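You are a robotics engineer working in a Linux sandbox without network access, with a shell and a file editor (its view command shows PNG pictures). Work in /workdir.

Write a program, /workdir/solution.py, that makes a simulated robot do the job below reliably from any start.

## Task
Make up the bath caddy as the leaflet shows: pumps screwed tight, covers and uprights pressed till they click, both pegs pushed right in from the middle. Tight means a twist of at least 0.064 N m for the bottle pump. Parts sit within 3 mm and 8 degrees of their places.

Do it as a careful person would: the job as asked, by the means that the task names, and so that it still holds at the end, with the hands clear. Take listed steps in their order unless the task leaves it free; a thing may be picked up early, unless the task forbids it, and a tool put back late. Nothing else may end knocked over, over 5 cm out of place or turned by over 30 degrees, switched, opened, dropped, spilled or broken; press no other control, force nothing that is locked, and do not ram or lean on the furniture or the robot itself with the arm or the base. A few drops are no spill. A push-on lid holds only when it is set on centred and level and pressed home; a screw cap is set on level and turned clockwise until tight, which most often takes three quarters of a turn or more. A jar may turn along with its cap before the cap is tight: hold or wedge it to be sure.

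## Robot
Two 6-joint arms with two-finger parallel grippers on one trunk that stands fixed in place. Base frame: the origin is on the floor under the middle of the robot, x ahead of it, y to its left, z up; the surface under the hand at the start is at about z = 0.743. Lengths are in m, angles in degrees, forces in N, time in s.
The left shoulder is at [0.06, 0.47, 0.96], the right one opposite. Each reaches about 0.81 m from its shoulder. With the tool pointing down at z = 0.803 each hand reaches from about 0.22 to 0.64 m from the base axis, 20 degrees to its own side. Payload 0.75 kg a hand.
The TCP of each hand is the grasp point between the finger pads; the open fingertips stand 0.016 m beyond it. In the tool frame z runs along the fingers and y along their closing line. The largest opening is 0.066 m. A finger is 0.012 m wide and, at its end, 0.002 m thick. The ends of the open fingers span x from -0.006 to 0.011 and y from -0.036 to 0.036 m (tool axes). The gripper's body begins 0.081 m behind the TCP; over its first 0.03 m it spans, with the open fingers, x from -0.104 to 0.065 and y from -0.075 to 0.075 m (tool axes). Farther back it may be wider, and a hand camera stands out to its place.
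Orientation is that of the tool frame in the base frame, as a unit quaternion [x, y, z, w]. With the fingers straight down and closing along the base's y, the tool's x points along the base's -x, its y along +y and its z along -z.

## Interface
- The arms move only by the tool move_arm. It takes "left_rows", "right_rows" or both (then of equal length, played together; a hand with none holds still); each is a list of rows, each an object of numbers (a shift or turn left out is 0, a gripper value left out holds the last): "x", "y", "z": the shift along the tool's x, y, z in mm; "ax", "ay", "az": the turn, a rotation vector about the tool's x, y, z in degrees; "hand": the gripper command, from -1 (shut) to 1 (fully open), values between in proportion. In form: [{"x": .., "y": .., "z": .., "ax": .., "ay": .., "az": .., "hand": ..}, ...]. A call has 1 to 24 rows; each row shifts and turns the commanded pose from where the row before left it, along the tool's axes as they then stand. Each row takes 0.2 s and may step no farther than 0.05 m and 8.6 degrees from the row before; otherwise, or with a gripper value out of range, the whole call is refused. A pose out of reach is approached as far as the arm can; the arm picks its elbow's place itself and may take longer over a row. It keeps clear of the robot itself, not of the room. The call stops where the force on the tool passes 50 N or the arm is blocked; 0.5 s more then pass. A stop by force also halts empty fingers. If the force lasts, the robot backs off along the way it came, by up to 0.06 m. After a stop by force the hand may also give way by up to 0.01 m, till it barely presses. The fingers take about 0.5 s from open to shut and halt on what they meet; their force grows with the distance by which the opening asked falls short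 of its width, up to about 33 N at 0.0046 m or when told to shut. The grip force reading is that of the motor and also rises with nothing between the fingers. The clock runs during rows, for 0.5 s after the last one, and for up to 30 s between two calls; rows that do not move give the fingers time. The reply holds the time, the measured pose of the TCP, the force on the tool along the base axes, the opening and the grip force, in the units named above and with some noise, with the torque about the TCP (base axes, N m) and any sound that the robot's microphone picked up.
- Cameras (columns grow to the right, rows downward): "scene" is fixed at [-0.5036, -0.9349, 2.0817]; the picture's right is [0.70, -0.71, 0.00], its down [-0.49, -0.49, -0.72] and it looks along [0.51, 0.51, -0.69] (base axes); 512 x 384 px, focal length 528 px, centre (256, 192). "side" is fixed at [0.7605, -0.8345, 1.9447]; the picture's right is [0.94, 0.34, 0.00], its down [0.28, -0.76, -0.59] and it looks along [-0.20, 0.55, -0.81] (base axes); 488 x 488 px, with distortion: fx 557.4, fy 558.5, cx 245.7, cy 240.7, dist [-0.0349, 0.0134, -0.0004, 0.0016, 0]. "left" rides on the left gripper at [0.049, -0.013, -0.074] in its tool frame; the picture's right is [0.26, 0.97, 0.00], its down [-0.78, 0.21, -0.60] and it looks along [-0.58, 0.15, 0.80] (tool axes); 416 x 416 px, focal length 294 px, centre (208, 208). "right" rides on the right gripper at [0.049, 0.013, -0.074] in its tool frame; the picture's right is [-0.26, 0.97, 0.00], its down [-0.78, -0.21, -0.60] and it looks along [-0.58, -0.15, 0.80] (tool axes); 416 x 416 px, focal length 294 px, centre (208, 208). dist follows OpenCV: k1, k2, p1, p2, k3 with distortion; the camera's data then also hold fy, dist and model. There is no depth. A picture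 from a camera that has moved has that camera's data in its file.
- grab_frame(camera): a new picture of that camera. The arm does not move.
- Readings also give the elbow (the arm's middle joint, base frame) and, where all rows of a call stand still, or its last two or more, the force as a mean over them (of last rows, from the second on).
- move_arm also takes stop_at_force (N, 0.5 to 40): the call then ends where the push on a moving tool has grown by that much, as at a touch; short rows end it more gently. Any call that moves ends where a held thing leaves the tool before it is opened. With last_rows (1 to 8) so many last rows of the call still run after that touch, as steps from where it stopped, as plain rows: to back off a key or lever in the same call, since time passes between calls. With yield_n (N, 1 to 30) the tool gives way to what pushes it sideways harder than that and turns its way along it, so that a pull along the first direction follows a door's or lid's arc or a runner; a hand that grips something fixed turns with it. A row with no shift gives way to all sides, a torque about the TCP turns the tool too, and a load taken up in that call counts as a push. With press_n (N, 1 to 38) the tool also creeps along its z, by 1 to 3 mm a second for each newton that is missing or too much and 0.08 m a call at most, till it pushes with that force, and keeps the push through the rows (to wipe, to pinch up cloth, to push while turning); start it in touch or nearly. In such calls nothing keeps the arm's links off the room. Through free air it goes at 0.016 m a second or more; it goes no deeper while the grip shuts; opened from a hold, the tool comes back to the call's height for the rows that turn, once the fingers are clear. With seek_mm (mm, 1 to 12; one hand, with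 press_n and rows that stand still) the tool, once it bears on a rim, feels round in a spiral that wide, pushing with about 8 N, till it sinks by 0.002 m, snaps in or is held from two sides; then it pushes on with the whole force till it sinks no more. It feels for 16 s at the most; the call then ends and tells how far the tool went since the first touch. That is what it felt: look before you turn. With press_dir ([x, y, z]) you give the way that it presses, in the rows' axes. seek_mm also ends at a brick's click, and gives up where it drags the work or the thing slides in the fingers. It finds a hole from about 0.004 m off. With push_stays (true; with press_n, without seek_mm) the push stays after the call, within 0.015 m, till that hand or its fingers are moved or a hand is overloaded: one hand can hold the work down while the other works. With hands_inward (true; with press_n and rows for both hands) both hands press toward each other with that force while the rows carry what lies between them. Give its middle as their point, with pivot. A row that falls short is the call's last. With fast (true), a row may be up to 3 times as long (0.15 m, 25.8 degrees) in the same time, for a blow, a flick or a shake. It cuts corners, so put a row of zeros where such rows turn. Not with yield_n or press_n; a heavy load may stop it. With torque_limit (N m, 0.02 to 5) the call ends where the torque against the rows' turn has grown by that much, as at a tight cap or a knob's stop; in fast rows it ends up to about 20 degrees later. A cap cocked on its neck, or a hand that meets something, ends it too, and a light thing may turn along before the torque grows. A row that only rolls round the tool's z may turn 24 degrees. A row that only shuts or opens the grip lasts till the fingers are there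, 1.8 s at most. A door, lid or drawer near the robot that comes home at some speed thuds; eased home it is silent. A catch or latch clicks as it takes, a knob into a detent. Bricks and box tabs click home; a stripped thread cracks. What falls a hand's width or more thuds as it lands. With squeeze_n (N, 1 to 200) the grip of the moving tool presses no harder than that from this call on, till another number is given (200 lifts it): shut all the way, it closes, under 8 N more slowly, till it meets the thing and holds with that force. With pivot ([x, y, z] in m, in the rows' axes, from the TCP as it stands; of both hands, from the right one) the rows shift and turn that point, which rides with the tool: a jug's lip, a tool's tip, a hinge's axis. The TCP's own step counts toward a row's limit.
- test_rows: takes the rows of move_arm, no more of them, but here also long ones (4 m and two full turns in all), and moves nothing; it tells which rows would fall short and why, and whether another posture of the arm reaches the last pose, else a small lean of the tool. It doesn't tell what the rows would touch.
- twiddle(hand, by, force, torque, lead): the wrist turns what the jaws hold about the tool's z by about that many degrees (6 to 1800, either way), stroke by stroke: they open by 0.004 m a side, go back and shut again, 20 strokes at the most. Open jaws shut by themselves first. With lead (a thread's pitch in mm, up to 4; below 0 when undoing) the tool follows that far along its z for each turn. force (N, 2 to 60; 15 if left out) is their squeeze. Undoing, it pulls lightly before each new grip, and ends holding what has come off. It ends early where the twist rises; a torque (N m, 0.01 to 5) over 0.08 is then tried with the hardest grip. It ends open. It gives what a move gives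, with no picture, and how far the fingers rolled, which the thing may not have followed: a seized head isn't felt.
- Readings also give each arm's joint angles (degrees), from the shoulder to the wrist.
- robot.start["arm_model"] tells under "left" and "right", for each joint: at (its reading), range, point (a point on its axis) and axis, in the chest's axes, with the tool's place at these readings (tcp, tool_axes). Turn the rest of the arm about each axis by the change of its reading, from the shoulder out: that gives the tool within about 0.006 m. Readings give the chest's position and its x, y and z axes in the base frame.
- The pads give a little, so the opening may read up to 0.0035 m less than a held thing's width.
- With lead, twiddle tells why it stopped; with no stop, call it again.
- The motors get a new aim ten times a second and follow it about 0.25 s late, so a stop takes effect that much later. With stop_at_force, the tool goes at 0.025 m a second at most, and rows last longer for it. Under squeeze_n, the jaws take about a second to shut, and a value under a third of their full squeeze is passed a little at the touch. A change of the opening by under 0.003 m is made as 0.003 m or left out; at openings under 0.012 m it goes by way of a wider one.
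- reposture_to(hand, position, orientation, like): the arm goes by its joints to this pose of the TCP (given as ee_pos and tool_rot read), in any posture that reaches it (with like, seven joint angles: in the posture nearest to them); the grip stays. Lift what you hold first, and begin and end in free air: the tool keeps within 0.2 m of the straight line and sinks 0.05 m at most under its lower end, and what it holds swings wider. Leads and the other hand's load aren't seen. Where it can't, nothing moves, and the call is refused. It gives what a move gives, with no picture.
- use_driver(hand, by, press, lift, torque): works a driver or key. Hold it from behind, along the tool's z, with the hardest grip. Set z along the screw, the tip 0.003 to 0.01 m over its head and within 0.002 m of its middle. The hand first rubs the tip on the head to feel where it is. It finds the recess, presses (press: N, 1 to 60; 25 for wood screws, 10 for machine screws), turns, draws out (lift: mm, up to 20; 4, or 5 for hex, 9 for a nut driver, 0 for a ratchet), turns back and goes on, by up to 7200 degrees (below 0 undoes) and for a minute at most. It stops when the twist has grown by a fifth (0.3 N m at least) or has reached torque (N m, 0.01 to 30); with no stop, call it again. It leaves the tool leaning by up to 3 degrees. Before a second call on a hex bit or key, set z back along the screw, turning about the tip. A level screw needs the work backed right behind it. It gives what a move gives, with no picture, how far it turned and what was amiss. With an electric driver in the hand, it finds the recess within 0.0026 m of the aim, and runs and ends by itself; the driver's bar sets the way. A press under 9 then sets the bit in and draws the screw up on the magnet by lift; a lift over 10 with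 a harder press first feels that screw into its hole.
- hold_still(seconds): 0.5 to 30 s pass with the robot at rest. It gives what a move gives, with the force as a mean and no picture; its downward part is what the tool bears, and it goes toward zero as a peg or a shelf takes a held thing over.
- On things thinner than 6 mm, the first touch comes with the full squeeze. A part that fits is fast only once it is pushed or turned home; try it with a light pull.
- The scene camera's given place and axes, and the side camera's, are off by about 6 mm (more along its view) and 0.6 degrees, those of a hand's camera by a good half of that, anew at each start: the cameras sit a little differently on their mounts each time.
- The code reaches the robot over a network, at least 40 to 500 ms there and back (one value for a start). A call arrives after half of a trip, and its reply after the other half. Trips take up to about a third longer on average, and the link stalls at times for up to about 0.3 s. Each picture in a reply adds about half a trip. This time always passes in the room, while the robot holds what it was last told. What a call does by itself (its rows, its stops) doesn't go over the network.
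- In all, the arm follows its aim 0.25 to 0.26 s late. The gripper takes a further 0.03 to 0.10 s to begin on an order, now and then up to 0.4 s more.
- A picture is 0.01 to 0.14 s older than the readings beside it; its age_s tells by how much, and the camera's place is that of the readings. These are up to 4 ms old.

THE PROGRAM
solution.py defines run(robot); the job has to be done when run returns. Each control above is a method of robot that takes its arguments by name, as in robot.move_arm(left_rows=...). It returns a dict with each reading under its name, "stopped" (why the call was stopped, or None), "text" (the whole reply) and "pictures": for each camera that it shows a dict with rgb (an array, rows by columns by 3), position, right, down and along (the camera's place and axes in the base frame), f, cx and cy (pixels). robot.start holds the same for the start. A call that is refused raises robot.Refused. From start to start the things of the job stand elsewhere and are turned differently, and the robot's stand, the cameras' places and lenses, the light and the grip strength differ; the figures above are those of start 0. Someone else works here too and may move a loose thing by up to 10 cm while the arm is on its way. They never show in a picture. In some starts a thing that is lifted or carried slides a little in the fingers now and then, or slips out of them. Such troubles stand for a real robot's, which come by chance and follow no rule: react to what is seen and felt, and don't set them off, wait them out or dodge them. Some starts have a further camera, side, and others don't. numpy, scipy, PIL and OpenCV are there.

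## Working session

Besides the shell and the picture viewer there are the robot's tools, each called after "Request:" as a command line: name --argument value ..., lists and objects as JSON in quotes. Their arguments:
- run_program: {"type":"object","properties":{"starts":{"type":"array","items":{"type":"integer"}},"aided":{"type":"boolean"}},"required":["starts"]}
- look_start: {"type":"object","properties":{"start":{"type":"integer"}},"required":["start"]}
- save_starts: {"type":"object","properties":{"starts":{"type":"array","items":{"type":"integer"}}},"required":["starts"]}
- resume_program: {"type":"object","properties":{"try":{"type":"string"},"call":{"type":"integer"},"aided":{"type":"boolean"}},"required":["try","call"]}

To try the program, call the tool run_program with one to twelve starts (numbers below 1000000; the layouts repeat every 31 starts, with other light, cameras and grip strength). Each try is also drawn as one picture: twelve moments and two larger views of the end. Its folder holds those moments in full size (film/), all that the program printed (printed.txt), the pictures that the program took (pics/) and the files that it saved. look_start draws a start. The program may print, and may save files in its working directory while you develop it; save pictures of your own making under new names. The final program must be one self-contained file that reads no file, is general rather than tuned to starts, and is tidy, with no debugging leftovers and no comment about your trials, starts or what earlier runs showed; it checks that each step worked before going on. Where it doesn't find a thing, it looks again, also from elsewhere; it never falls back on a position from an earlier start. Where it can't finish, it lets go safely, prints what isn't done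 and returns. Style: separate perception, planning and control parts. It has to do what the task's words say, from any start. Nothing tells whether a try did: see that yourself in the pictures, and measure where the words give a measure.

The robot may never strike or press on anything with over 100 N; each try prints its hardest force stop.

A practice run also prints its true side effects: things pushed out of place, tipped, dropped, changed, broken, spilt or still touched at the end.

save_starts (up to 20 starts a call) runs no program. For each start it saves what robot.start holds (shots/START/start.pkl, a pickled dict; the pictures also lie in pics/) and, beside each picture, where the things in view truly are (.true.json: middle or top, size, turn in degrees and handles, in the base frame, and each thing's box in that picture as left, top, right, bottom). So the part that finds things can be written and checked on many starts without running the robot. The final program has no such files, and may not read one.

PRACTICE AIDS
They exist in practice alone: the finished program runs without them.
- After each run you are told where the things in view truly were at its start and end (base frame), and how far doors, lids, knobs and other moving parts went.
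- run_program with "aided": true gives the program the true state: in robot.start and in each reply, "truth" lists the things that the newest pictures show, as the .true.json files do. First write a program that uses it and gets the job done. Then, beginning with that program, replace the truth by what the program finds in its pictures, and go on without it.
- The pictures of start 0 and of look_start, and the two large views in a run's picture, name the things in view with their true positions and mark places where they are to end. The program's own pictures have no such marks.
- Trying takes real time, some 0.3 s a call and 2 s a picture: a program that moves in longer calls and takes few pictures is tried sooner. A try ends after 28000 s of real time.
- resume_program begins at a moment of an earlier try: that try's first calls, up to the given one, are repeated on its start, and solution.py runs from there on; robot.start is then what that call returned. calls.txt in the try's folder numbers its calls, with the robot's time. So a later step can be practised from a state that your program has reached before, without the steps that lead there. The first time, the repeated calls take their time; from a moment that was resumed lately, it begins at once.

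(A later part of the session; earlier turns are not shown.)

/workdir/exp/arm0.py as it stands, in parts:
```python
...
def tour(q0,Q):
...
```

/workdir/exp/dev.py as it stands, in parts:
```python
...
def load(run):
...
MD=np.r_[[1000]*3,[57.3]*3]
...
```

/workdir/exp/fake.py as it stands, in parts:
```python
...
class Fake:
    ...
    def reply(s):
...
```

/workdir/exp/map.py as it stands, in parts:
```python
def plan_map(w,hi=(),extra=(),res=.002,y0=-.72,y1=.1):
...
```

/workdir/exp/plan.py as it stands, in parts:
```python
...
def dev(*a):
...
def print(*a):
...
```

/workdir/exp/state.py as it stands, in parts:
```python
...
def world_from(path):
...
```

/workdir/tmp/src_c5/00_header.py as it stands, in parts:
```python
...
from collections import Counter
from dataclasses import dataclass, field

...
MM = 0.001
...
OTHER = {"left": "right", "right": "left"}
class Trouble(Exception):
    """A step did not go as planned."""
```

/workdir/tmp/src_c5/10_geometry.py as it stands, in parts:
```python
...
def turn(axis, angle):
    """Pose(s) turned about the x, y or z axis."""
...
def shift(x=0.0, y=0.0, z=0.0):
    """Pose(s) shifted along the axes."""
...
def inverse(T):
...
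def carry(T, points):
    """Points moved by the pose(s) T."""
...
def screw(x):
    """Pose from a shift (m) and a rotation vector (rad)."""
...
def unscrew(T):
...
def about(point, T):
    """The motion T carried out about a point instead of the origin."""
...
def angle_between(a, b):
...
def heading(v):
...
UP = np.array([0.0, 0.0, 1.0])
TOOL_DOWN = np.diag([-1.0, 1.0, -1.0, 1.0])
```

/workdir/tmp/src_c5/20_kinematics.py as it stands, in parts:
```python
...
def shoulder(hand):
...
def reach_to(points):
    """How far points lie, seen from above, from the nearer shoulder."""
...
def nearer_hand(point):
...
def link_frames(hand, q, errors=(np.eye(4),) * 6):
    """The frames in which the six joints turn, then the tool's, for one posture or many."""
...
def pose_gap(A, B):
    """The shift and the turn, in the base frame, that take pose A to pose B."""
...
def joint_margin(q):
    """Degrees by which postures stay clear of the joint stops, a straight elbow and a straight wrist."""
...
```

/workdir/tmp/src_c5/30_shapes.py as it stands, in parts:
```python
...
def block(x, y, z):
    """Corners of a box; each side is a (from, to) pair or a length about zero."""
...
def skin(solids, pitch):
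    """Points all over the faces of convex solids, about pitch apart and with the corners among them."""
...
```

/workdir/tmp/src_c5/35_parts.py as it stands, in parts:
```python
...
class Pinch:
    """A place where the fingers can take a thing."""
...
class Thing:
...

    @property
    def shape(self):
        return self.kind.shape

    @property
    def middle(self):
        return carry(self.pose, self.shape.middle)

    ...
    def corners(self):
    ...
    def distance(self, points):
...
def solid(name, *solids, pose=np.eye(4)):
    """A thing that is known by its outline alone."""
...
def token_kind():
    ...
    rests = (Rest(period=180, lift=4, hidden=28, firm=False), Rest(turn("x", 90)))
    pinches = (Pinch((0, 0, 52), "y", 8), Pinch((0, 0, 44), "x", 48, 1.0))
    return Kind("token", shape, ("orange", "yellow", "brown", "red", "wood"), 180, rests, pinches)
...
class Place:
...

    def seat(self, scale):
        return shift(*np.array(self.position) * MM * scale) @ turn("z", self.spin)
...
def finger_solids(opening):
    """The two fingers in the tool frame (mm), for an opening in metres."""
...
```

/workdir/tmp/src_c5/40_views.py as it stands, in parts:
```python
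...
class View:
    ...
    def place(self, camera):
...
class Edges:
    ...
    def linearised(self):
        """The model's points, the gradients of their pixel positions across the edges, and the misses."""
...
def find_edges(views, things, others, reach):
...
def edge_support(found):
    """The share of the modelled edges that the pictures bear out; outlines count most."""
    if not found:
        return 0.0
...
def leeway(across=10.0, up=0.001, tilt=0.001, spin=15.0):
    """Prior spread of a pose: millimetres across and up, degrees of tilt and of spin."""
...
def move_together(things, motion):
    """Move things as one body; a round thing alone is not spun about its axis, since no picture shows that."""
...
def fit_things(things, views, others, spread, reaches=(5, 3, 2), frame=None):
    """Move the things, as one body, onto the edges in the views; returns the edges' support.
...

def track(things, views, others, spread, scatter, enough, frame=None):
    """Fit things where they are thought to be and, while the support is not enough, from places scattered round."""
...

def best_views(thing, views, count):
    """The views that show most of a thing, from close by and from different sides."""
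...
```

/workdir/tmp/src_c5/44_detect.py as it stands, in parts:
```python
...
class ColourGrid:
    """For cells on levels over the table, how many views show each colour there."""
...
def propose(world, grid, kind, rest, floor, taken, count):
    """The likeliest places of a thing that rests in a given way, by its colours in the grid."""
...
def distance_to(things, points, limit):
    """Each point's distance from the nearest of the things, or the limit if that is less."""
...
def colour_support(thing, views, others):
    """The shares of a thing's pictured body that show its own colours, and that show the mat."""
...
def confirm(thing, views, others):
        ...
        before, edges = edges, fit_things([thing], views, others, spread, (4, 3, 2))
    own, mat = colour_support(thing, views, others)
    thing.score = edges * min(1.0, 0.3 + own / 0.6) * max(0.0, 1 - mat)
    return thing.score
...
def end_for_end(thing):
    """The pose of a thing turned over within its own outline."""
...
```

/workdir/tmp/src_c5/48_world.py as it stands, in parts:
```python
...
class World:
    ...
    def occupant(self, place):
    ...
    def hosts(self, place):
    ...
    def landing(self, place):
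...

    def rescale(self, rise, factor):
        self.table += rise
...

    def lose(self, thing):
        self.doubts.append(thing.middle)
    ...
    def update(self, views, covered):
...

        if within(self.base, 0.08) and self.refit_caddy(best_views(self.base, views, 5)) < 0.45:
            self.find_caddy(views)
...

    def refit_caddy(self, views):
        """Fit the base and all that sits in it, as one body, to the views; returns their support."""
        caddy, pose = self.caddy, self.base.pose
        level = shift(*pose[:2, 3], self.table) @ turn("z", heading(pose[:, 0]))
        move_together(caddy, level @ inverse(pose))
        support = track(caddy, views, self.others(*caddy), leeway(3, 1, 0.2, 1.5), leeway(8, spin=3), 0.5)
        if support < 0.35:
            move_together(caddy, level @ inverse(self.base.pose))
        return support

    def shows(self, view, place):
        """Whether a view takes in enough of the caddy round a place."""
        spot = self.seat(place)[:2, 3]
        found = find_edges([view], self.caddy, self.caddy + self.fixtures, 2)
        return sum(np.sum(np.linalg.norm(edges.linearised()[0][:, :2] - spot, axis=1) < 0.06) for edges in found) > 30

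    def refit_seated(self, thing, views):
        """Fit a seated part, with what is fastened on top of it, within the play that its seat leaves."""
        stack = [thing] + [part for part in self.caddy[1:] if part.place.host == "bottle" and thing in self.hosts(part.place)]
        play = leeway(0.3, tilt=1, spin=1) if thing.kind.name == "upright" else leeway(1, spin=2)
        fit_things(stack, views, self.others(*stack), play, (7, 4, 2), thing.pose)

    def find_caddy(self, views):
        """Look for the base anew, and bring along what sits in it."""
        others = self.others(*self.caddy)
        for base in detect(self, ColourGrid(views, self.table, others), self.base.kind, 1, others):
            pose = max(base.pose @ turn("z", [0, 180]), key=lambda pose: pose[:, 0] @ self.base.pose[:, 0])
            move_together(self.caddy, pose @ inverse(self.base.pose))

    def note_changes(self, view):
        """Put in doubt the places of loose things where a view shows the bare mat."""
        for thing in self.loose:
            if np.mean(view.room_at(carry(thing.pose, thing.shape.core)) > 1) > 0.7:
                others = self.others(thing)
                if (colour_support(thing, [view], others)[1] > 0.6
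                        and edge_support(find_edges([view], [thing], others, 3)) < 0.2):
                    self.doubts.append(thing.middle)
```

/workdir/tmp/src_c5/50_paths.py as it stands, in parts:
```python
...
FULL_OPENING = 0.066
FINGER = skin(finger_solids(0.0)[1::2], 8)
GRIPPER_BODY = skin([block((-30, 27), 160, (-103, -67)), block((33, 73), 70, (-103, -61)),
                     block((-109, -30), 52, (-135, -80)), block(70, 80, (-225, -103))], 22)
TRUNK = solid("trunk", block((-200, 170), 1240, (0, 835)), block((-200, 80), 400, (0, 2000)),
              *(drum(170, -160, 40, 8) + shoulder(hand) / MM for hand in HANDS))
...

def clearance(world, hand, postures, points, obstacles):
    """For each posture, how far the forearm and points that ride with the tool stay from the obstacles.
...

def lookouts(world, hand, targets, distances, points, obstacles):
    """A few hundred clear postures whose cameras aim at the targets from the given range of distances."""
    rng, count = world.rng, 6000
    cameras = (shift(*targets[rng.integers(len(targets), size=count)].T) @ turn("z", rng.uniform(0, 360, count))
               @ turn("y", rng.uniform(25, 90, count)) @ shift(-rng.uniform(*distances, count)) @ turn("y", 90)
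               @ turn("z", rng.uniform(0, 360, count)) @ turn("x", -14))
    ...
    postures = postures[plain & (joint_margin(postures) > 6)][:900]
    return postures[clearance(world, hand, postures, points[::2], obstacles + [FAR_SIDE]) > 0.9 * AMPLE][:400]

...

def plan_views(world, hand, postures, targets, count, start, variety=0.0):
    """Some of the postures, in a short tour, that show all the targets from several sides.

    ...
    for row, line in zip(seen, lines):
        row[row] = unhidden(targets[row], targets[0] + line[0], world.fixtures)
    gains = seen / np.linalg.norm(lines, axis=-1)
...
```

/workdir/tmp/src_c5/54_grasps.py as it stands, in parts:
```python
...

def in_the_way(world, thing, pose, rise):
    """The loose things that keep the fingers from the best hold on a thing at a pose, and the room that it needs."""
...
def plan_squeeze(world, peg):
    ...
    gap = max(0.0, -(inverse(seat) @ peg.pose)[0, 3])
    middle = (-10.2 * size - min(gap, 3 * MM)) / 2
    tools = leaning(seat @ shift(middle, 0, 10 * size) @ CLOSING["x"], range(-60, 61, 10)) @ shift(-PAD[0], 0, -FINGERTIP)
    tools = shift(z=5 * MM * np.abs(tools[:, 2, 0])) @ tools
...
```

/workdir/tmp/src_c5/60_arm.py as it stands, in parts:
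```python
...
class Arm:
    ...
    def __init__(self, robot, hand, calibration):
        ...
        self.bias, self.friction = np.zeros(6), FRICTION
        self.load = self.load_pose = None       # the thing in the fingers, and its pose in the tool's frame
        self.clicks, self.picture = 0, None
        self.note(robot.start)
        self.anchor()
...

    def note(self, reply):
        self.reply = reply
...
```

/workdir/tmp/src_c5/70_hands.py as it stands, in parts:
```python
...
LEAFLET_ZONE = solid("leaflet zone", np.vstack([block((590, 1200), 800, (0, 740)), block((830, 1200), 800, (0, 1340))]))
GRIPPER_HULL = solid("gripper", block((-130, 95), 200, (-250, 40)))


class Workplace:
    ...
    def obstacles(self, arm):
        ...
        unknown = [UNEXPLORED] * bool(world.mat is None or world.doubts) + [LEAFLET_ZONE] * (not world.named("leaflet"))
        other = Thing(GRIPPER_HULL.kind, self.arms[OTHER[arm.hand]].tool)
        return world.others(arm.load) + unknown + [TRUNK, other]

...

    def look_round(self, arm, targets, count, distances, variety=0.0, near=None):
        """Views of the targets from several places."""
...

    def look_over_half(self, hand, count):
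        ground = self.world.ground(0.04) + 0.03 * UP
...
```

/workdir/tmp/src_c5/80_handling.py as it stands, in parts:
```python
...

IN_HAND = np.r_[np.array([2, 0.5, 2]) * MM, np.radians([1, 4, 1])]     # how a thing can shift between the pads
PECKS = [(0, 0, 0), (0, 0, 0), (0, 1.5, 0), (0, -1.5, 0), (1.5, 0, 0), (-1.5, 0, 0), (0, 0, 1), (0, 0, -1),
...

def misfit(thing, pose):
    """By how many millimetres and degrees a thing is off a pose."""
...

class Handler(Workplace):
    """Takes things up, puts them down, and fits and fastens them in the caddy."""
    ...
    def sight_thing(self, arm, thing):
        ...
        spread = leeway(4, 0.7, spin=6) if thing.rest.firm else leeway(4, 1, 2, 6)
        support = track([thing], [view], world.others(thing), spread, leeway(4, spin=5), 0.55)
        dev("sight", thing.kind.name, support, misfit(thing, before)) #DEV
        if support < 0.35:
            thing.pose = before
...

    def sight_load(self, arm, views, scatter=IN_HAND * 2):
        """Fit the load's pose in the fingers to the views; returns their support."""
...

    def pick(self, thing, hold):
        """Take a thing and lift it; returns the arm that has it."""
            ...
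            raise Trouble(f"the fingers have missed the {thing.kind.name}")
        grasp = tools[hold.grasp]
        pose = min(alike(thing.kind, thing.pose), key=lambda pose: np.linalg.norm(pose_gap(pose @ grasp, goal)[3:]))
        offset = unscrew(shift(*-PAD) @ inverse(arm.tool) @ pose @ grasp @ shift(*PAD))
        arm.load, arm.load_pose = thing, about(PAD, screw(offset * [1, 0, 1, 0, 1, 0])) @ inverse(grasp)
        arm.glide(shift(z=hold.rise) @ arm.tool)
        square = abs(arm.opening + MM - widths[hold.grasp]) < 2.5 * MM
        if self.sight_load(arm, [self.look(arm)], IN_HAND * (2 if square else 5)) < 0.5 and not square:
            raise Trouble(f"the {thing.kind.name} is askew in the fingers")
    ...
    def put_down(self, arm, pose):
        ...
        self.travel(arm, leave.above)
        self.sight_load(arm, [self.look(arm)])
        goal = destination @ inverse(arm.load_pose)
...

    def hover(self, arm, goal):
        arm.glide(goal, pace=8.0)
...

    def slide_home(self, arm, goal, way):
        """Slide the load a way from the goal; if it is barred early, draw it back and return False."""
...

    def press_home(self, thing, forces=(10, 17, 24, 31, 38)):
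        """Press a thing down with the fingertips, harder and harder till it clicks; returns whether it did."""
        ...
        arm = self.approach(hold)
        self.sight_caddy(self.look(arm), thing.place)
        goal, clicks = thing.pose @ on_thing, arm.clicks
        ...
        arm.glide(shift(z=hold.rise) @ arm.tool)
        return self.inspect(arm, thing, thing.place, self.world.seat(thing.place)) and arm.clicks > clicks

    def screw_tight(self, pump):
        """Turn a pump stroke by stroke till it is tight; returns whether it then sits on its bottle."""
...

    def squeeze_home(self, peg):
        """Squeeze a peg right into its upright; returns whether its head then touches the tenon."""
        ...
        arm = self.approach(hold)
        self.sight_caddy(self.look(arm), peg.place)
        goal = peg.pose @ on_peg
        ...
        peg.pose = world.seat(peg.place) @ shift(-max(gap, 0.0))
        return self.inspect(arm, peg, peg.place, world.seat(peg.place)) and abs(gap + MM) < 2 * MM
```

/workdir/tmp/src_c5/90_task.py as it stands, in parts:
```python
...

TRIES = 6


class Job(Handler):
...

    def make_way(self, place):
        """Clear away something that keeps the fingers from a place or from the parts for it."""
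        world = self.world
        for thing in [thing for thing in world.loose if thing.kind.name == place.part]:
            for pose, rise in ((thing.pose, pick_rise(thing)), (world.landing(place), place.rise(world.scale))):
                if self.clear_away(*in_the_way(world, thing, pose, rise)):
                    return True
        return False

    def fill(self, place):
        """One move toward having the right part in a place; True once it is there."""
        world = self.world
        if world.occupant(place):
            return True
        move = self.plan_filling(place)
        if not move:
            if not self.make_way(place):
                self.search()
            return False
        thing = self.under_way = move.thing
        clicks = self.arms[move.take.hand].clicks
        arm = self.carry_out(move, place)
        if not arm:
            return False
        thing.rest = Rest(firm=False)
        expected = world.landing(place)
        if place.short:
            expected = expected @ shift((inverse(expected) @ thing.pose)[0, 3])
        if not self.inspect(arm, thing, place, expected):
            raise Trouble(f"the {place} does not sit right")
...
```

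```bash
cd /workdir; export OMP_NUM_THREADS=1; tools/ed <<'E'
rep('src/00_header.py','import dataclass, field','import dataclass, field, replace')
between('src/40_views.py','def track(','def best_views(','''def best_fit(things, views, others, spread, frame, jolts, handicap, enough=1.0):
    """Fit things from one jolted start after another until the support is enough, and keep the best fit."""
    start, best = things[0].pose, (-1.0, 0.0, None)
    for jolt in jolts:
        move_together(things, frame @ screw(jolt) @ inverse(frame) @ start @ inverse(things[0].pose))
        support = fit_things(things, views, others, spread, (9, 5, 3, 2), frame)
        best = max(best, (support - handicap * jolt.any(), support, things[0].pose), key=lambda trial: trial[0])
        if best[1] >= enough:
            break
    move_together(things, best[2] @ inverse(things[0].pose))
    return best[1]


def track(things, views, others, spread, scatter, enough, frame=None):
    """Fit things where they are thought to be and, while the support is not enough, from places scattered round."""
    frame = shift(*things[0].middle) if frame is None else frame
    jolts = np.random.default_rng(0).normal(size=(24, 6)) * scatter * np.linspace(0, 1, 24)[:, None] ** 0.3
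    return best_fit(things, views, others, spread, frame, jolts, 0.08, enough)


def fit_lengthwise(thing, views, others, spread):
    """Fit a thing; if it is long and lies level, also from places along its length, since its sides match anywhere."""
    extent = np.ptp(thing.shape.corners, axis=0)
    along = thing.pose[:3, extent.argmax()]
    slender = extent.max() > 3 * np.median(extent) and abs(along[2]) < 0.4
    jolts = np.outer((0, 8, -8, 16, -16, 24, -24, 34, -34) if slender else 0, np.r_[along[:2] * MM, np.zeros(4)])
    return best_fit([thing], views, others, spread, shift(*thing.middle), jolts, 0.015)


''')
rep('src/44_detect.py','''    own, mat = colour_support(thing, views, others)
    thing.score''','''    if edges > 0.4:
        edges = fit_lengthwise(thing, views, others, spread)
    own, mat = colour_support(thing, views, others)
    thing.score''')
rep('src/35_parts.py','''    def seat(self, scale):''','''    @property
    def slack(self):
        """How far, along its own axes, the part may be short of its seat for its fastening to take it home."""
        return np.array([-20, 0, 0] if self.short else [0, 0, 6.5 * bool(self.fastening)]) * MM

    def seat(self, scale):''')
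rep('src/48_world.py','self.refit_caddy(best_views(self.base, views, 5)) < 0.45:','not self.refit_caddy(best_views(self.base, views, 5)):',
'''    def lose(self, thing):''','''    @contextlib.contextmanager
    def including(self, thing):
        self.things.append(thing)
        try:
            yield
        finally:
            self.things.remove(thing)

    def lose(self, thing):''',
'''    def rescale(''','''    def nearest_seat(self, place, pose, slack):
        """Of the poses that are short of a place's seat by up to the slack, the one nearest to a given pose."""
        seat = self.seat(place)
        return seat @ shift(*np.clip((inverse(seat) @ pose)[:3, 3], np.minimum(slack, 0), np.maximum(slack, 0)))

    def rescale(''')
between('src/48_world.py','    def refit_caddy(','    def refit_seated(','''    def refit_caddy(self, views):
        """Fit the base and all that sits in it, as one body, to the views; returns whether they bear that out."""
        caddy, pose = self.caddy, self.base.pose
        level = shift(*pose[:2, 3], self.table) @ turn("z", heading(pose[:, 0]))
        move_together(caddy, level @ inverse(pose))
        self.base.score = track(caddy, views, self.others(*caddy), leeway(3, 1, 0.2, 1.5), leeway(8, spin=3), 0.58)
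        if self.base.score < 0.44:
            move_together(caddy, level @ inverse(self.base.pose))
        return self.base.score >= 0.44

    def align(self, view):
        """Move a view's camera by the little that makes it agree with the caddy."""
        caddy, before = self.caddy, self.base.pose
        fit_things(caddy, [view], self.others(*caddy), leeway(0.7, 0.7, 0.1, 0.2), (3, 2))
        back = before @ inverse(self.base.pose)
        move_together(caddy, back)
        view.place(back @ view.camera)

    def shows(self, views, place):
        """Whether the views take in enough of the caddy round a place."""
        spot = self.seat(place)[:2, 3]
        found = find_edges(views, self.caddy, self.things, 2)
        self.shown = sum(np.sum(np.linalg.norm(edges.linearised()[0][:, :2] - spot, axis=1) < 0.07) for edges in found) #DEV
        return sum(np.sum(np.linalg.norm(edges.linearised()[0][:, :2] - spot, axis=1) < 0.07) for edges in found) > 60

''')
between('src/48_world.py','    def find_caddy(','    def note_changes(','''    def find_caddy(self, views):
        """Look for the caddy anew by its outline on the mat."""
        base, caddy, others = self.base, self.caddy, self.others(*self.caddy)
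        kind = replace(base.kind, colours=tuple({colour for thing in caddy for colour in thing.kind.colours}))
        proposals = propose(self, ColourGrid(views, self.table, others), kind, kind.rests[0], 0.0, others, 10)
        start, trials = base.pose, [(0.4, base.pose)]
        for _, proposal in proposals:
            pose = max(proposal.pose @ turn("z", [0, 180]), key=lambda pose: pose[:, 0] @ start[:, 0])
            move_together(caddy, pose @ inverse(base.pose))
            support = fit_things(caddy, best_views(base, views, 5), others, leeway(), (12, 9, 7, 5, 3, 2))
            trials.append((support, base.pose))
        move_together(caddy, max(trials, key=lambda trial: trial[0])[1] @ inverse(base.pose))

''')
rep('src/50_paths.py','''GRIPPER_BODY = skin([block((-30, 27), 160, (-103, -67)), block((33, 73), 70, (-103, -61)),
                     block((-109, -30), 52, (-135, -80)), block(70, 80, (-225, -103))], 22)
''','''BODY_SOLIDS = [block((-30, 27), 160, (-103, -67)), block((33, 73), 70, (-103, -61)),
               block((-109, -30), 52, (-135, -80)), block(70, 80, (-225, -103))]
GRIPPER_BODY = skin(BODY_SOLIDS, 22)
''','''def clearance(''','''def room_for_arm(hand, q):
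    """The room round an arm's gripper and forearm that the other arm keeps out of."""
    frames = link_frames(hand, q)
    forearm = np.vstack([block(90, 90, (-45, 45)) + (inverse(frames[-1]) @ joint)[:3, 3] / MM for joint in frames[2:4]])
    return solid("arm", block((-125, 90), 190, (-250, -45)), block(80, 150, (-45, 30)), forearm, pose=frames[-1])


def clearance(''','rng.uniform(25, 90, count)','rng.uniform(lowest, 90, count)',
'def lookouts(world, hand, targets, distances, points, obstacles):','def lookouts(world, hand, targets, distances, lowest, obstacles):',
'from the given range of distances."""','from a range of distances and elevations."""',
'postures, points[::2], obstacles + [FAR_SIDE]) > 0.9 * AMPLE][:400]','postures, points, obstacles + [FAR_SIDE]) > 0.9 * AMPLE][:400]',
'    rng, count = world.rng, 6000\n','    rng, count, points = world.rng, 6000, gripper_points(FULL_OPENING)[::2]\n',
'def plan_views(world, hand, postures, targets, count, start, variety=0.0):','def plan_views(world, hand, postures, targets, screens, count, start, variety):',
'show all the targets from several sides.','show all the targets past the screens from several sides.',
'line[0], world.fixtures)','line[0], screens)')
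rep('src/70_hands.py','GRIPPER_HULL = solid("gripper", block((-130, 95), 200, (-250, 40)))\n','',
'''        other = Thing(GRIPPER_HULL.kind, self.arms[OTHER[arm.hand]].tool)
        return world.others(arm.load) + unknown + [TRUNK, other]''','''        other = self.arms[OTHER[arm.hand]]
        return world.others(arm.load) + unknown + [TRUNK, room_for_arm(other.hand, other.posture)]''')
between('src/70_hands.py','    def look_round(','    def look_over_half(','''    def tour(self, arm, postures):
        views = []
        for q in postures:
            self.travel(arm, q, FULL_OPENING)
            views.append(self.look(arm))
        if not views:
            raise Trouble("there is no place to look from")
        return views

    def look_round(self, arm, targets, count, distances, variety=0.0):
        """Views from above of some points on the table."""
        world = self.world
        postures = lookouts(world, arm.hand, targets, distances, 25, self.obstacles(arm))
        return self.tour(arm, plan_views(world, arm.hand, postures, targets, world.fixtures, count, arm.posture, variety))

    def look_at(self, arm, thing, place, count):
        """Views from several sides of a thing, and of the caddy round its place."""
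        world = self.world
        own, near = (np.vstack([carry(part.pose, part.shape.points) for part in parts]) for parts in ([thing], world.caddy))
        near = near[np.argsort(Thing(thing.kind, world.seat(place)).distance(near))[:300]]
        targets = np.vstack([world.rng.choice(own, 40), world.rng.choice(near, 20)])
        postures = lookouts(world, arm.hand, targets, (0.15, 0.32), 10, self.obstacles(arm))[:250]
        return self.tour(arm, plan_views(world, arm.hand, postures, targets, world.things, count, arm.posture, 0.0))

''')
f='src/80_handling.py'
between(f,'IN_HAND =','def misfit(','''IN_HAND = np.r_[np.array([2, 0.3, 2]) * MM, np.radians([0.4, 4, 0.4])]     # how a thing can shift between the pads
PECKS = [(0, 0), (0, 0), (0, 0), (0, 1.2), (0, -1.2), (1.2, 0), (-1.2, 0)]  # millimetres off the aim, try by try
THREAD_LEAD = 3.5
RUNNING_TORQUE, TIGHT_TORQUE, STALL_TORQUE = 0.06, 0.12, 0.42
HOLDING_FORCE = 8           # on a pump, so that the caddy does not turn with it


''')
rep(f,'''class Handler(''','''def between_pads(load_pose, grasp):
    """The pose, near a load's, in which it lies flat and centred between the pads as its grasp has it."""
    offset = unscrew(shift(*-PAD) @ load_pose @ grasp @ shift(*PAD))
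    return about(PAD, screw(offset * [1, 0, 1, 0, 1, 0])) @ inverse(grasp)


class Handler(''',
'''        support = track([thing], [view], world.others(thing), spread, leeway(4, spin=5), 0.55)
''','''        track([thing], [view], world.others(thing), spread, leeway(4, spin=5), 0.55)
        support = fit_lengthwise(thing, [view], world.others(thing), spread)
''','''        grasp = tools[hold.grasp]
''','''        grasp = arm.grasp = tools[hold.grasp]
''','''        offset = unscrew(shift(*-PAD) @ inverse(arm.tool) @ pose @ grasp @ shift(*PAD))
        arm.load, arm.load_pose = thing, about(PAD, screw(offset * [1, 0, 1, 0, 1, 0])) @ inverse(grasp)
''','''        arm.load, arm.load_pose = thing, between_pads(inverse(arm.tool) @ pose, grasp)
''','self.sight_load(arm, [self.look(arm)], IN_HAND * (2 if square else 5))','self.sight_load(arm, self.look(arm), 2 if square else 5)',
'self.sight_load(arm, [self.look(arm)])','self.sight_load(arm, self.look(arm))')
between(f,'    def sight_load(','    def pick(','''    def sight_load(self, arm, view, scatter=2):
        """Fit the load's pose in the fingers to their own camera's view; returns its support."""
        thing, frame = arm.load, arm.tool @ shift(*PAD)
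        before = thing.pose = arm.tool @ between_pads(arm.load_pose, arm.grasp)
        support = track([thing], [view], self.world.others(thing), IN_HAND, IN_HAND * scatter, 0.6, frame)
        dev("load", support, unscrew(shift(*-PAD) @ inverse(arm.tool) @ thing.pose @ inverse(arm.load_pose) @ shift(*PAD)) * MD, "op", arm.opening / MM) #DEV
        if support < 0.3:
            thing.pose = before
        arm.load_pose = inverse(arm.tool) @ thing.pose
        return support

    def sight_caddy(self, views, place):
        """Fit the caddy, and the parts that a place lies on, to the views; False if they show too little of it."""
        world = self.world
        if not world.shows(views, place):
            dev("unshown", world.shown) #DEV
            return False
        before = world.base.pose #DEV
        if not world.refit_caddy(views):
            dev("caddy", world.base.score, world.shown) #DEV
            world.doubts.append(world.base.middle)
            raise Trouble("the caddy is not where it was")
        dev("caddy", world.base.score, world.shown, pose_gap(before, world.base.pose) * MD) #DEV
        for view in views:
            world.align(view)
        for host in world.hosts(place):
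            before = host.middle #DEV
            world.refit_seated(host, views)
            dev("host", (host.middle - before) / MM) #DEV
        return True

    def watch(self, arm, place):
        """Have the other hand look from the side at how the load stands to its place."""
        world, thing, onlooker = self.world, arm.load, self.arms[OTHER[arm.hand]]
        before = inverse(world.landing(place)) @ thing.pose #DEV
        with world.including(solid("gripper", *finger_solids(arm.opening), *BODY_SOLIDS, pose=arm.tool)):
            views = self.look_at(onlooker, thing, place, 3)
            self.park(onlooker)
            if self.sight_caddy(views, place):
                spread = leeway(3, 3, 3, 3)
                track([thing], views, world.others(thing), spread, spread, 0.6)
                thing.score = fit_lengthwise(thing, views, world.others(thing), spread)
                if thing.score > 0.4:
                    arm.load_pose = inverse(arm.tool) @ thing.pose
                change = inverse(arm.tool) @ thing.pose @ inverse(world.landing(place) @ before) @ arm.tool #DEV
                dev("watch", thing.score, unscrew(shift(*-PAD) @ change @ shift(*PAD)) * MD, "foot", pose_gap(before, inverse(world.landing(place)) @ thing.pose) * MD) #DEV

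''')
between(f,'    def slide_home(','    def press_home(','''    def slide_in(self, arm, goal, way):
        """Set the load down at the goal, and slide it a way from there."""
        self.hover(arm, shift(z=5 * MM) @ goal)
        arm.glide(shift(z=0.5 * MM) @ goal, pace=6.0, free=False)
        dev("landed", pose_gap(goal @ arm.load_pose, arm.load.pose) * MD) #DEV
        arm.glide(shift(*way - 0.5 * MM * UP) @ goal, pace=4.0, free=False)
        dev("slid", 1.0, pose_gap(goal @ arm.load_pose, arm.load.pose) * MD) #DEV

    def insert(self, arm, place):
        """Bring the load into its place and let go of it there."""
        world, thing, size = self.world, arm.load, MM * self.world.scale
        leave = plan_leave(world, arm, [world.landing(place)], place.rise(world.scale))
        facing = inverse(world.landing(place)) @ leave.tool @ arm.load_pose
        gates = [gate * size for gate in place.gates]
        self.travel(arm, leave.above)
        view = self.look(arm)
        sure = self.sight_load(arm, view) > 0.5 and self.sight_caddy([view], place) and not place.short
        for attempt, (x, y) in enumerate(PECKS):
            if attempt or not sure:
                self.watch(arm, place)
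            goal, barred = world.landing(place) @ shift(x * MM, y * MM) @ facing @ inverse(arm.load_pose), None
            if place.short:
                self.slide_in(arm, goal, 0.8 * (world.seat(place) - world.landing(place))[:3, 3])
            else:
                barred = self.lower_through(arm, goal, gates)
            if not barred:
                self.release(arm, leave)
                return
            arm.glide(shift(z=barred + 8 * MM) @ goal, pace=8.0)
            gates = [gate for gate in gates if gate <= barred]
            if thing.kind.name == "cover" and attempt and len(gates) == len(place.gates):
                arm.load_pose = inverse(arm.tool) @ end_for_end(thing)
                arm.grasp = inverse(arm.load_pose)
                raise Trouble("the cover is upside down")
        raise Trouble(f"the {place} does not go in")

    def inspect(self, arm, thing, place, slack=0.0):
        """Whether a thing is seen to sit in a place, or to be short of that by no more than the slack."""
        world, others, views = self.world, self.world.others(thing), [self.look(arm)]
        shown = self.sight_caddy(views, place)
        thing.pose = world.nearest_seat(place, thing.pose, slack)
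        support = shown and fit_things([thing], views, others, leeway(1.5, 1, 2, 2))
        dev("inspect", support, misfit(thing, world.nearest_seat(place, thing.pose, slack)), (inverse(world.seat(place)) @ thing.pose)[:3, 3] / MM) #DEV
        if support < 0.55 or not sits_at(thing, world.nearest_seat(place, thing.pose, slack)):
            views = self.look_at(arm, thing, place, 3)
            self.sight_caddy(views, place)
            support = track([thing], views, others, leeway(3, 3, 5, 5), leeway(6, 8, 8, 8), 0.6)
            dev("inspect more", support, misfit(thing, world.nearest_seat(place, thing.pose, slack)), (inverse(world.seat(place)) @ thing.pose)[:3, 3] / MM) #DEV
            if support < 0.35:
                world.lose(thing)
                raise Trouble(f"the {thing.kind.name} is not where it was put")
        seat = world.nearest_seat(place, thing.pose, slack)
        if not sits_at(thing, seat):
            return False
        thing.pose = seat
        world.refit_seated(thing, views)
        return True

''')
rep(f,'self.sight_caddy(self.look(arm), thing.place)','self.sight_caddy([self.look(arm)], thing.place)',
'self.inspect(arm, thing, thing.place, self.world.seat(thing.place))','self.inspect(arm, thing, thing.place)',
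'self.sight_caddy(self.look(arm), peg.place)','self.sight_caddy([self.look(arm)], peg.place)',
'self.inspect(arm, peg, peg.place, world.seat(peg.place))','self.inspect(arm, peg, peg.place)')
between(f,'    def screw_tight(','    def squeeze_home(','''    def twist(self, arm, sweep, pace, torque):
        """Bear down on what the fingers hold and turn it clockwise; returns whether it resisted with that torque."""
        width, count = arm.opening, int(np.ceil(sweep / 54))
        arm.bear_down(arm.tool, HOLDING_FORCE)
        resisted = any(arm.roll(sweep / count, pace, THREAD_LEAD, torque_limit=torque)
                       or arm.torque > STALL_TORQUE or abs(arm.opening - width) > 0.6 * MM for _ in range(count))
        dev("twist", arm.torque, arm.reply[arm.hand + "_force"], (arm.opening - width) / MM) #DEV
        arm.relax()
        return resisted

    def screw_tight(self, pump):
        """Turn a pump stroke by stroke till it is tight; returns whether it then sits on its bottle."""
        world = self.world
        arm = self.approach(plan_stroke(world, pump)[0])
        views = [self.look(arm)]
        self.sight_caddy(views, pump.place)
        fit_things([pump], views, world.others(pump), leeway(1.5, 0.5))
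        hold, sweep = plan_stroke(world, pump)
        grip, lowest = hold.tool, hold.tool[2, 3] - (pump.pose - world.seat(pump.place))[2, 3]
        turned, snug, tight = 0.0, False, False
        arm.glide(shift(z=0.04) @ grip, grip, pace=12.0)
        for _ in range(12):
            arm.settle(grip, np.zeros(3), MM)
            arm.jaws(0)
            roll, gripped = arm.motors[5], abs(arm.opening - hold.width) < 3 * MM
            dev("grip", pose_gap(grip, arm.tool) * MD, arm.opening / MM) #DEV
            if gripped and snug:
                snug = tight = self.twist(arm, 36, 3, TIGHT_TORQUE)
            elif gripped:
                snug = self.twist(arm, sweep, 8, RUNNING_TORQUE)
            stroke = arm.motors[5] - roll
            turned += stroke
            dev("stroke", stroke, turned, snug, tight, pose_gap(grip, arm.tool)[:3] / MM, arm.opening / MM) #DEV
            arm.jaws(hold.opening)
            if tight or turned > 1300 or not gripped:
                break
            grip = shift(z=max(-THREAD_LEAD * MM * stroke / 360, lowest - grip[2, 3])) @ grip
            arm.roll(-stroke, 22)
        arm.glide(shift(z=hold.rise) @ arm.tool)
        return self.inspect(arm, pump, pump.place) and tight

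''')
rep('src/60_arm.py','''        self.load = self.load_pose = None       # the thing in the fingers, and its pose in the tool's frame
''','''        self.load = self.load_pose = None       # the thing in the fingers, and its pose in the tool's frame
        self.grasp = None                       # the tool's pose on that thing as it was planned
''','''    def note(self''','''    @property
    def torque(self):
        return abs(np.dot(self.reply[f"{self.hand}_wrist_torque"], self.tool[:3, 2]))

    def note(self''')
rep('src/90_task.py','''        expected = world.landing(place)
        if place.short:
            expected = expected @ shift((inverse(expected) @ thing.pose)[0, 3])
        if not self.inspect(arm, thing, place, expected):''','''        if not self.inspect(arm, thing, place, place.slack):''')
rep('src/54_grasps.py','    middle = (-10.2 * size - min(gap, 3 * MM)) / 2\n','    middle = min(-5.1 * size - min(gap, 3 * MM) / 2, 28 * MM - gap - 21.8 * size)\n')
rep('src/35_parts.py','Pinch((0, 0, 44), "x", 48, 1.0))','Pinch((0, 0, 44), "x", 48, 1.0), Pinch((0, 5, 44), "x", 48, 1.6))')
E
cat > src/56_pushes.py <<'E'
# ======================================================================================================
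# Planning: pushing a thing to where it can be taken
# ======================================================================================================

PUSHER = 3 * MM             # the fingers' opening
PUSH_STEP, PUSH_STEPS = 0.01, 12


@dataclass
class Push:
    hold: Hold              # where the fingertips come down
    tools: np.ndarray       # their way from there
    outcome: np.ndarray     # the pose that the thing should then have


def slides(world, thing):
    """For spots round a thing: a fingertip's places and the thing's poses, as the tip pushes squarely on the spot."""
    core, points = carry(thing.pose, thing.shape.core)[:, :2], carry(thing.pose, thing.shape.skin)
    lengthwise = heading(thing.pose[:, np.ptp(thing.shape.corners, axis=0).argmax()])
    for spin in range(0, 360, 90):
        frame = shift(*core.mean(0), world.table) @ turn("z", lengthwise + spin)
        ahead, aside, _ = carry(inverse(frame), points).T
        for lever in [0.0] + [0.6 * end for end in (aside.min(), aside.max()) if abs(end) > 0.022]:
            curl = -lever / core.var(0).sum()
            step = screw(np.array([1, 0, 0, 0, 0, curl]) * PUSH_STEP / (1 - curl * lever))
            frames = frame @ np.array([np.linalg.matrix_power(step, count) for count in range(PUSH_STEPS + 1)])
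            spot = np.array([ahead[np.abs(aside - lever) < 0.012].min(), lever, 5 * MM])
            tips = np.vstack([carry(frame, spot - [0.02, 0, 0]), carry(frames, [spot - [0.006, 0, 0]])[1:, 0]])
            yield tips, frames @ inverse(frame) @ thing.pose


def pushing_hold(world, thing, tips, others):
    """How many of the places the fingertips can pass at best, and the hold at the first one from which they do."""
    outward = turn("z", heading(tips[0] - shoulder(nearer_hand(tips[0]))))
    attitudes = [turn("y", -lean) @ TOOL_DOWN @ turn("z", roll) for lean in range(0, 61, 10) for roll in range(0, 360, 90)]
    tools = shift(*tips[0]) @ outward @ np.array(attitudes) @ shift(-PAD[0], 0, -FINGERTIP)
    found, best = plain_holds(tools, PUSHER, TABLE_RISE), (0, None)
    vet(world, found, others + [thing], (0,))
    for hold in sorted((hold for hold in found if hold.cost < np.inf), key=lambda hold: hold.cost)[:5]:
        postures = posture(hold.hand, shift(*(tips - tips[0]).T) @ hold.tool)
        clear = clearance(world, hold.hand, np.nan_to_num(postures), gripper_points(PUSHER), others) > 2 * MM
        smooth = (joint_margin(postures) > 0) & (np.abs(postures - hold.posture).max(1) < 70)
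        best = max(best, (int(np.cumprod(clear & smooth).sum()), hold), key=lambda choice: choice[0])
    return best


def pushes(world, thing, others):
    """The pushes that slide a thing over the mat without its meeting the others."""
    for tips, poses in slides(world, thing):
        points = carry(poses, thing.shape.skin[::3])
        gaps = np.minimum(distance_to(others, points, 3 * MM), -world.mat.distance(points) - 0.02).min(1)
        count, hold = pushing_hold(world, thing, tips[:int(np.cumprod(gaps > gaps[0] - 2 * MM).sum())], others)
        for end in range(count, 3, -4):
            yield Push(hold, shift(*(tips[1:end] - tips[0]).T) @ hold.tool, poses[end - 1])


def plan_push(world, thing):
    """The first of the fewest pushes after which a flat thing can well be taken, or None."""
    if thing.corners[:, 2].max() > world.table + 0.032:
        return None
    others, front = world.others(thing), [(None, thing)]
    for _ in range(3):
        front = [(first or push, Thing(thing.kind, push.outcome))
                 for first, moved in front[:16] for push in pushes(world, moved, others)]
        costs = [least_cost(best_of_each_grasp(world, holds(world, moved.kind, moved.pose, TABLE_RISE), others))
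                 for _, moved in front]
        if min(costs, default=np.inf) < 4.5:
            return front[np.argmin(costs)][0]
        front.sort(key=lambda state: reach_to(state[1].middle) - 2 * distance_to(others, state[1].corners, 0.06).mean())
    return None
E
tools/ed <<'E'
rep('src/80_handling.py','''    def hover(self''','''    def shove(self, thing, push):
        """Push a thing over the mat with the fingertips."""
        dev("PUSH", thing.kind.name, push.hold.hand, "tilt", angle_between(push.hold.tool[:3, 2], -UP), push.hold.tool[:3, 3] / MM, push.tools[-1][:3, 3] / MM, pose_gap(thing.pose, push.outcome) * MD) #DEV
        arm = self.approach(push.hold)
        arm.glide(push.hold.tool, pace=10.0)
        if arm.tool[2, 3] - push.hold.tool[2, 3] < 5 * MM:
            arm.glide(*push.tools, pace=6.0, free=False)
            dev("pushed", pose_gap(push.tools[-1], arm.tool) * MD) #DEV
            arm.glide(push.tools[-2], pace=6.0, free=False)
            thing.pose = push.outcome
        self.world.doubts.append(thing.middle)
        self.back_out(arm)

    def hover(self''')
between('src/54_grasps.py','def in_the_way(','    if not found:','''def in_the_way(world, thing, found):
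    """The loose things that keep the fingers from the best of some holds on a thing, and the room that it needs."""
    loose = [other for other in world.loose if other is not thing]
    found = best_of_each_grasp(world, found, world.others(thing, *loose))
''')
between('src/90_task.py','    def make_way(','        thing = self.under_way','''    def make_way(self, place):
        """Clear away what keeps the fingers from a place or from a part for it, or push that part into the open."""
        world = self.world
        for thing in [thing for thing in world.loose if thing.kind.name == place.part]:
            for pose, rise in ((thing.pose, pick_rise(thing)), (world.landing(place), place.rise(world.scale))):
                if self.clear_away(*in_the_way(world, thing, holds(world, thing.kind, pose, rise))):
                    return True
            push = plan_push(world, thing)
            if push:
                self.shove(thing, push)
            if push or self.clear_away(*in_the_way(world, thing, skewed_holds(world, thing, pick_rise(thing)))):
                return True
        return False

    def fill(self, place):
        """One move toward having the right part in a place; True once it is there."""
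        world = self.world
        if world.occupant(place):
            return True
        move = self.plan_filling(place)
        if (not move or move.take.cost > AWKWARD) and self.make_way(place):
            return False
        if not move:
            self.search()
            return False
''')
rep('src/90_task.py','TRIES = 6\n','TRIES = 8\nAWKWARD = 7                 # the cost of a hold that is used only if no better one can be brought about\n')
E
cat exp/plan.py; cat > tmp/a.py <<'E'
exec(open('/workdir/exp/dev.py').read()); exec(open('/workdir/exp/map.py').read())
ims=[]
for f in ['011_start6/world','011_start7/world','011_start8/world','028_start14/cp901','028_start15/cp1104']:
    w=world_from(f'/workdir/runs/{f}.pkl'); hi=[]; ex=[]
    w.things=[t for t in w.things if t.place or t.kind.name not in('token','base') or '028' in f]
    for t in w.loose:
        if t.kind.name in('upright','pump') and not (takes_of(w,t) or takes_of(w,t,True)):
            hi.append(t); p0=t.pose
            for k in range(4):
                t0=time.time(); p=plan_push(w,t); print(f,t.kind.name,p and (round(angle_between(p.hold.tool[:3,2],-UP)),p.hold.tool[2,:2].round(1),len(p.tools)),'%.1fs'%(time.time()-t0))
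                if not p: break
                t.pose=p.outcome; ex.append(Thing(t.kind,t.pose)); ex+=[solid('x',block(4,4,4),pose=T@shift(PAD[0],0,FINGERTIP)) for T in [p.hold.tool,*p.tools]]
                if least_cost(takes_of(w,t))<7: break
            t.pose=p0
    ims.append(plan_map(w,hi,ex,y1=.25 if 'start6' in f else .1,y0=-.7 if 'start6' in f else -.55)[:260])
cv2.imwrite('/workdir/tmp/m.png',np.hstack(ims))
E
python tmp/a.py
```

```text
exec(open('/workdir/exp/dev.py').read())
for f in sorted(glob.glob('/workdir/src/[5-9]*.py')): exec(compile(open(f).read(),f,'exec'))
run_=sys.argv[1]; w=world_from(f'/workdir/runs/{run_}/world.pkl'); out=run_+':'; t0=time.time(); TRIES=4
w.base.pose=max(w.base.pose@turn("z",[0,180]),key=lambda p:p[0,0]-p[1,0])
def tilt(h): return '%.0f'%angle_between(h.tool[:3,2],-UP)
def say(s):
    global out; out+=s
def dev(*a):
    if a[0]=='TROUBLE' and not out.endswith(str(a[1])): say(' !'+str(a[1]))
def checkpoint(j,t): say(' '+str(t).split()[-1][:3])
class A: pass
class Dry(Job):
    def __init__(s): s.world=w; s.setbacks=(Trouble,); s.finished=set(); s.arms={h:A() for h in HANDS}; A.clicks=0; s.under_way=None
    def tidy_up(s): pass
    def search(s): say(' STUCK'); raise StopIteration
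    def carry_out(s,m,place=None):
        say((':' if place else ' ['+m.thing.kind.name+']')+f"{m.take.hand[0].upper()}{tilt(m.take)}"+(f"({m.take.cost:.0f}/{m.cost:.0f})" if m.cost>6 else ''))
        m.thing.pose=m.destination; m.thing.rest=min(m.thing.kind.rests,key=lambda r:abs(r.attitude[2,2]-m.destination[2,2])); return A if place and m.final else None
    def inspect(s,*a): return True
    def screw_tight(s,t): h,x=plan_stroke(w,t); say(f'/{x:.0f}' if x<320 else ''); t.pose=w.seat(t.place); return True
    def press_home(s,t): h=plan_press(w,t); say(f'/{tilt(h)}' if h.tool[2,2]>-.99 else ''); return True
    def squeeze_home(s,t): t.pose=w.seat(t.place); h=plan_squeeze(w,t); say(f'/{tilt(h)}' if h.tool[2,2]>-.99 else ''); return True
    def complete(s,p):
        try: return Job.complete(s,p)
        except StopIteration:
            for t in w.loose:
                if t.kind.name==p.part: say(fmt3(t.middle)); t.place=p; t.pose=w.seat(p); break
            s.finished.add(p); return True
fmt3=lambda p:'(%.2f,%.2f,%.2f)'%tuple(p)
import builtins
def print(*a):
    if not str(a[0]).startswith('Trying'): builtins.print(*a)
Dry().make_up_caddy()
print(out,'t%.0f'%(time.time()-t0))
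011_start6/world upright None 0.1s
011_start6/world pump None 0.0s
011_start7/world upright None 0.3s
011_start8/world upright None 0.0s
028_start14/cp901 upright None 0.1s
028_start15/cp1104 upright (30, array([-0.5,  0. ]), 12) 0.8s
028_start15/cp1104 upright (30, array([-0.5,  0. ]), 6) 0.1s
```

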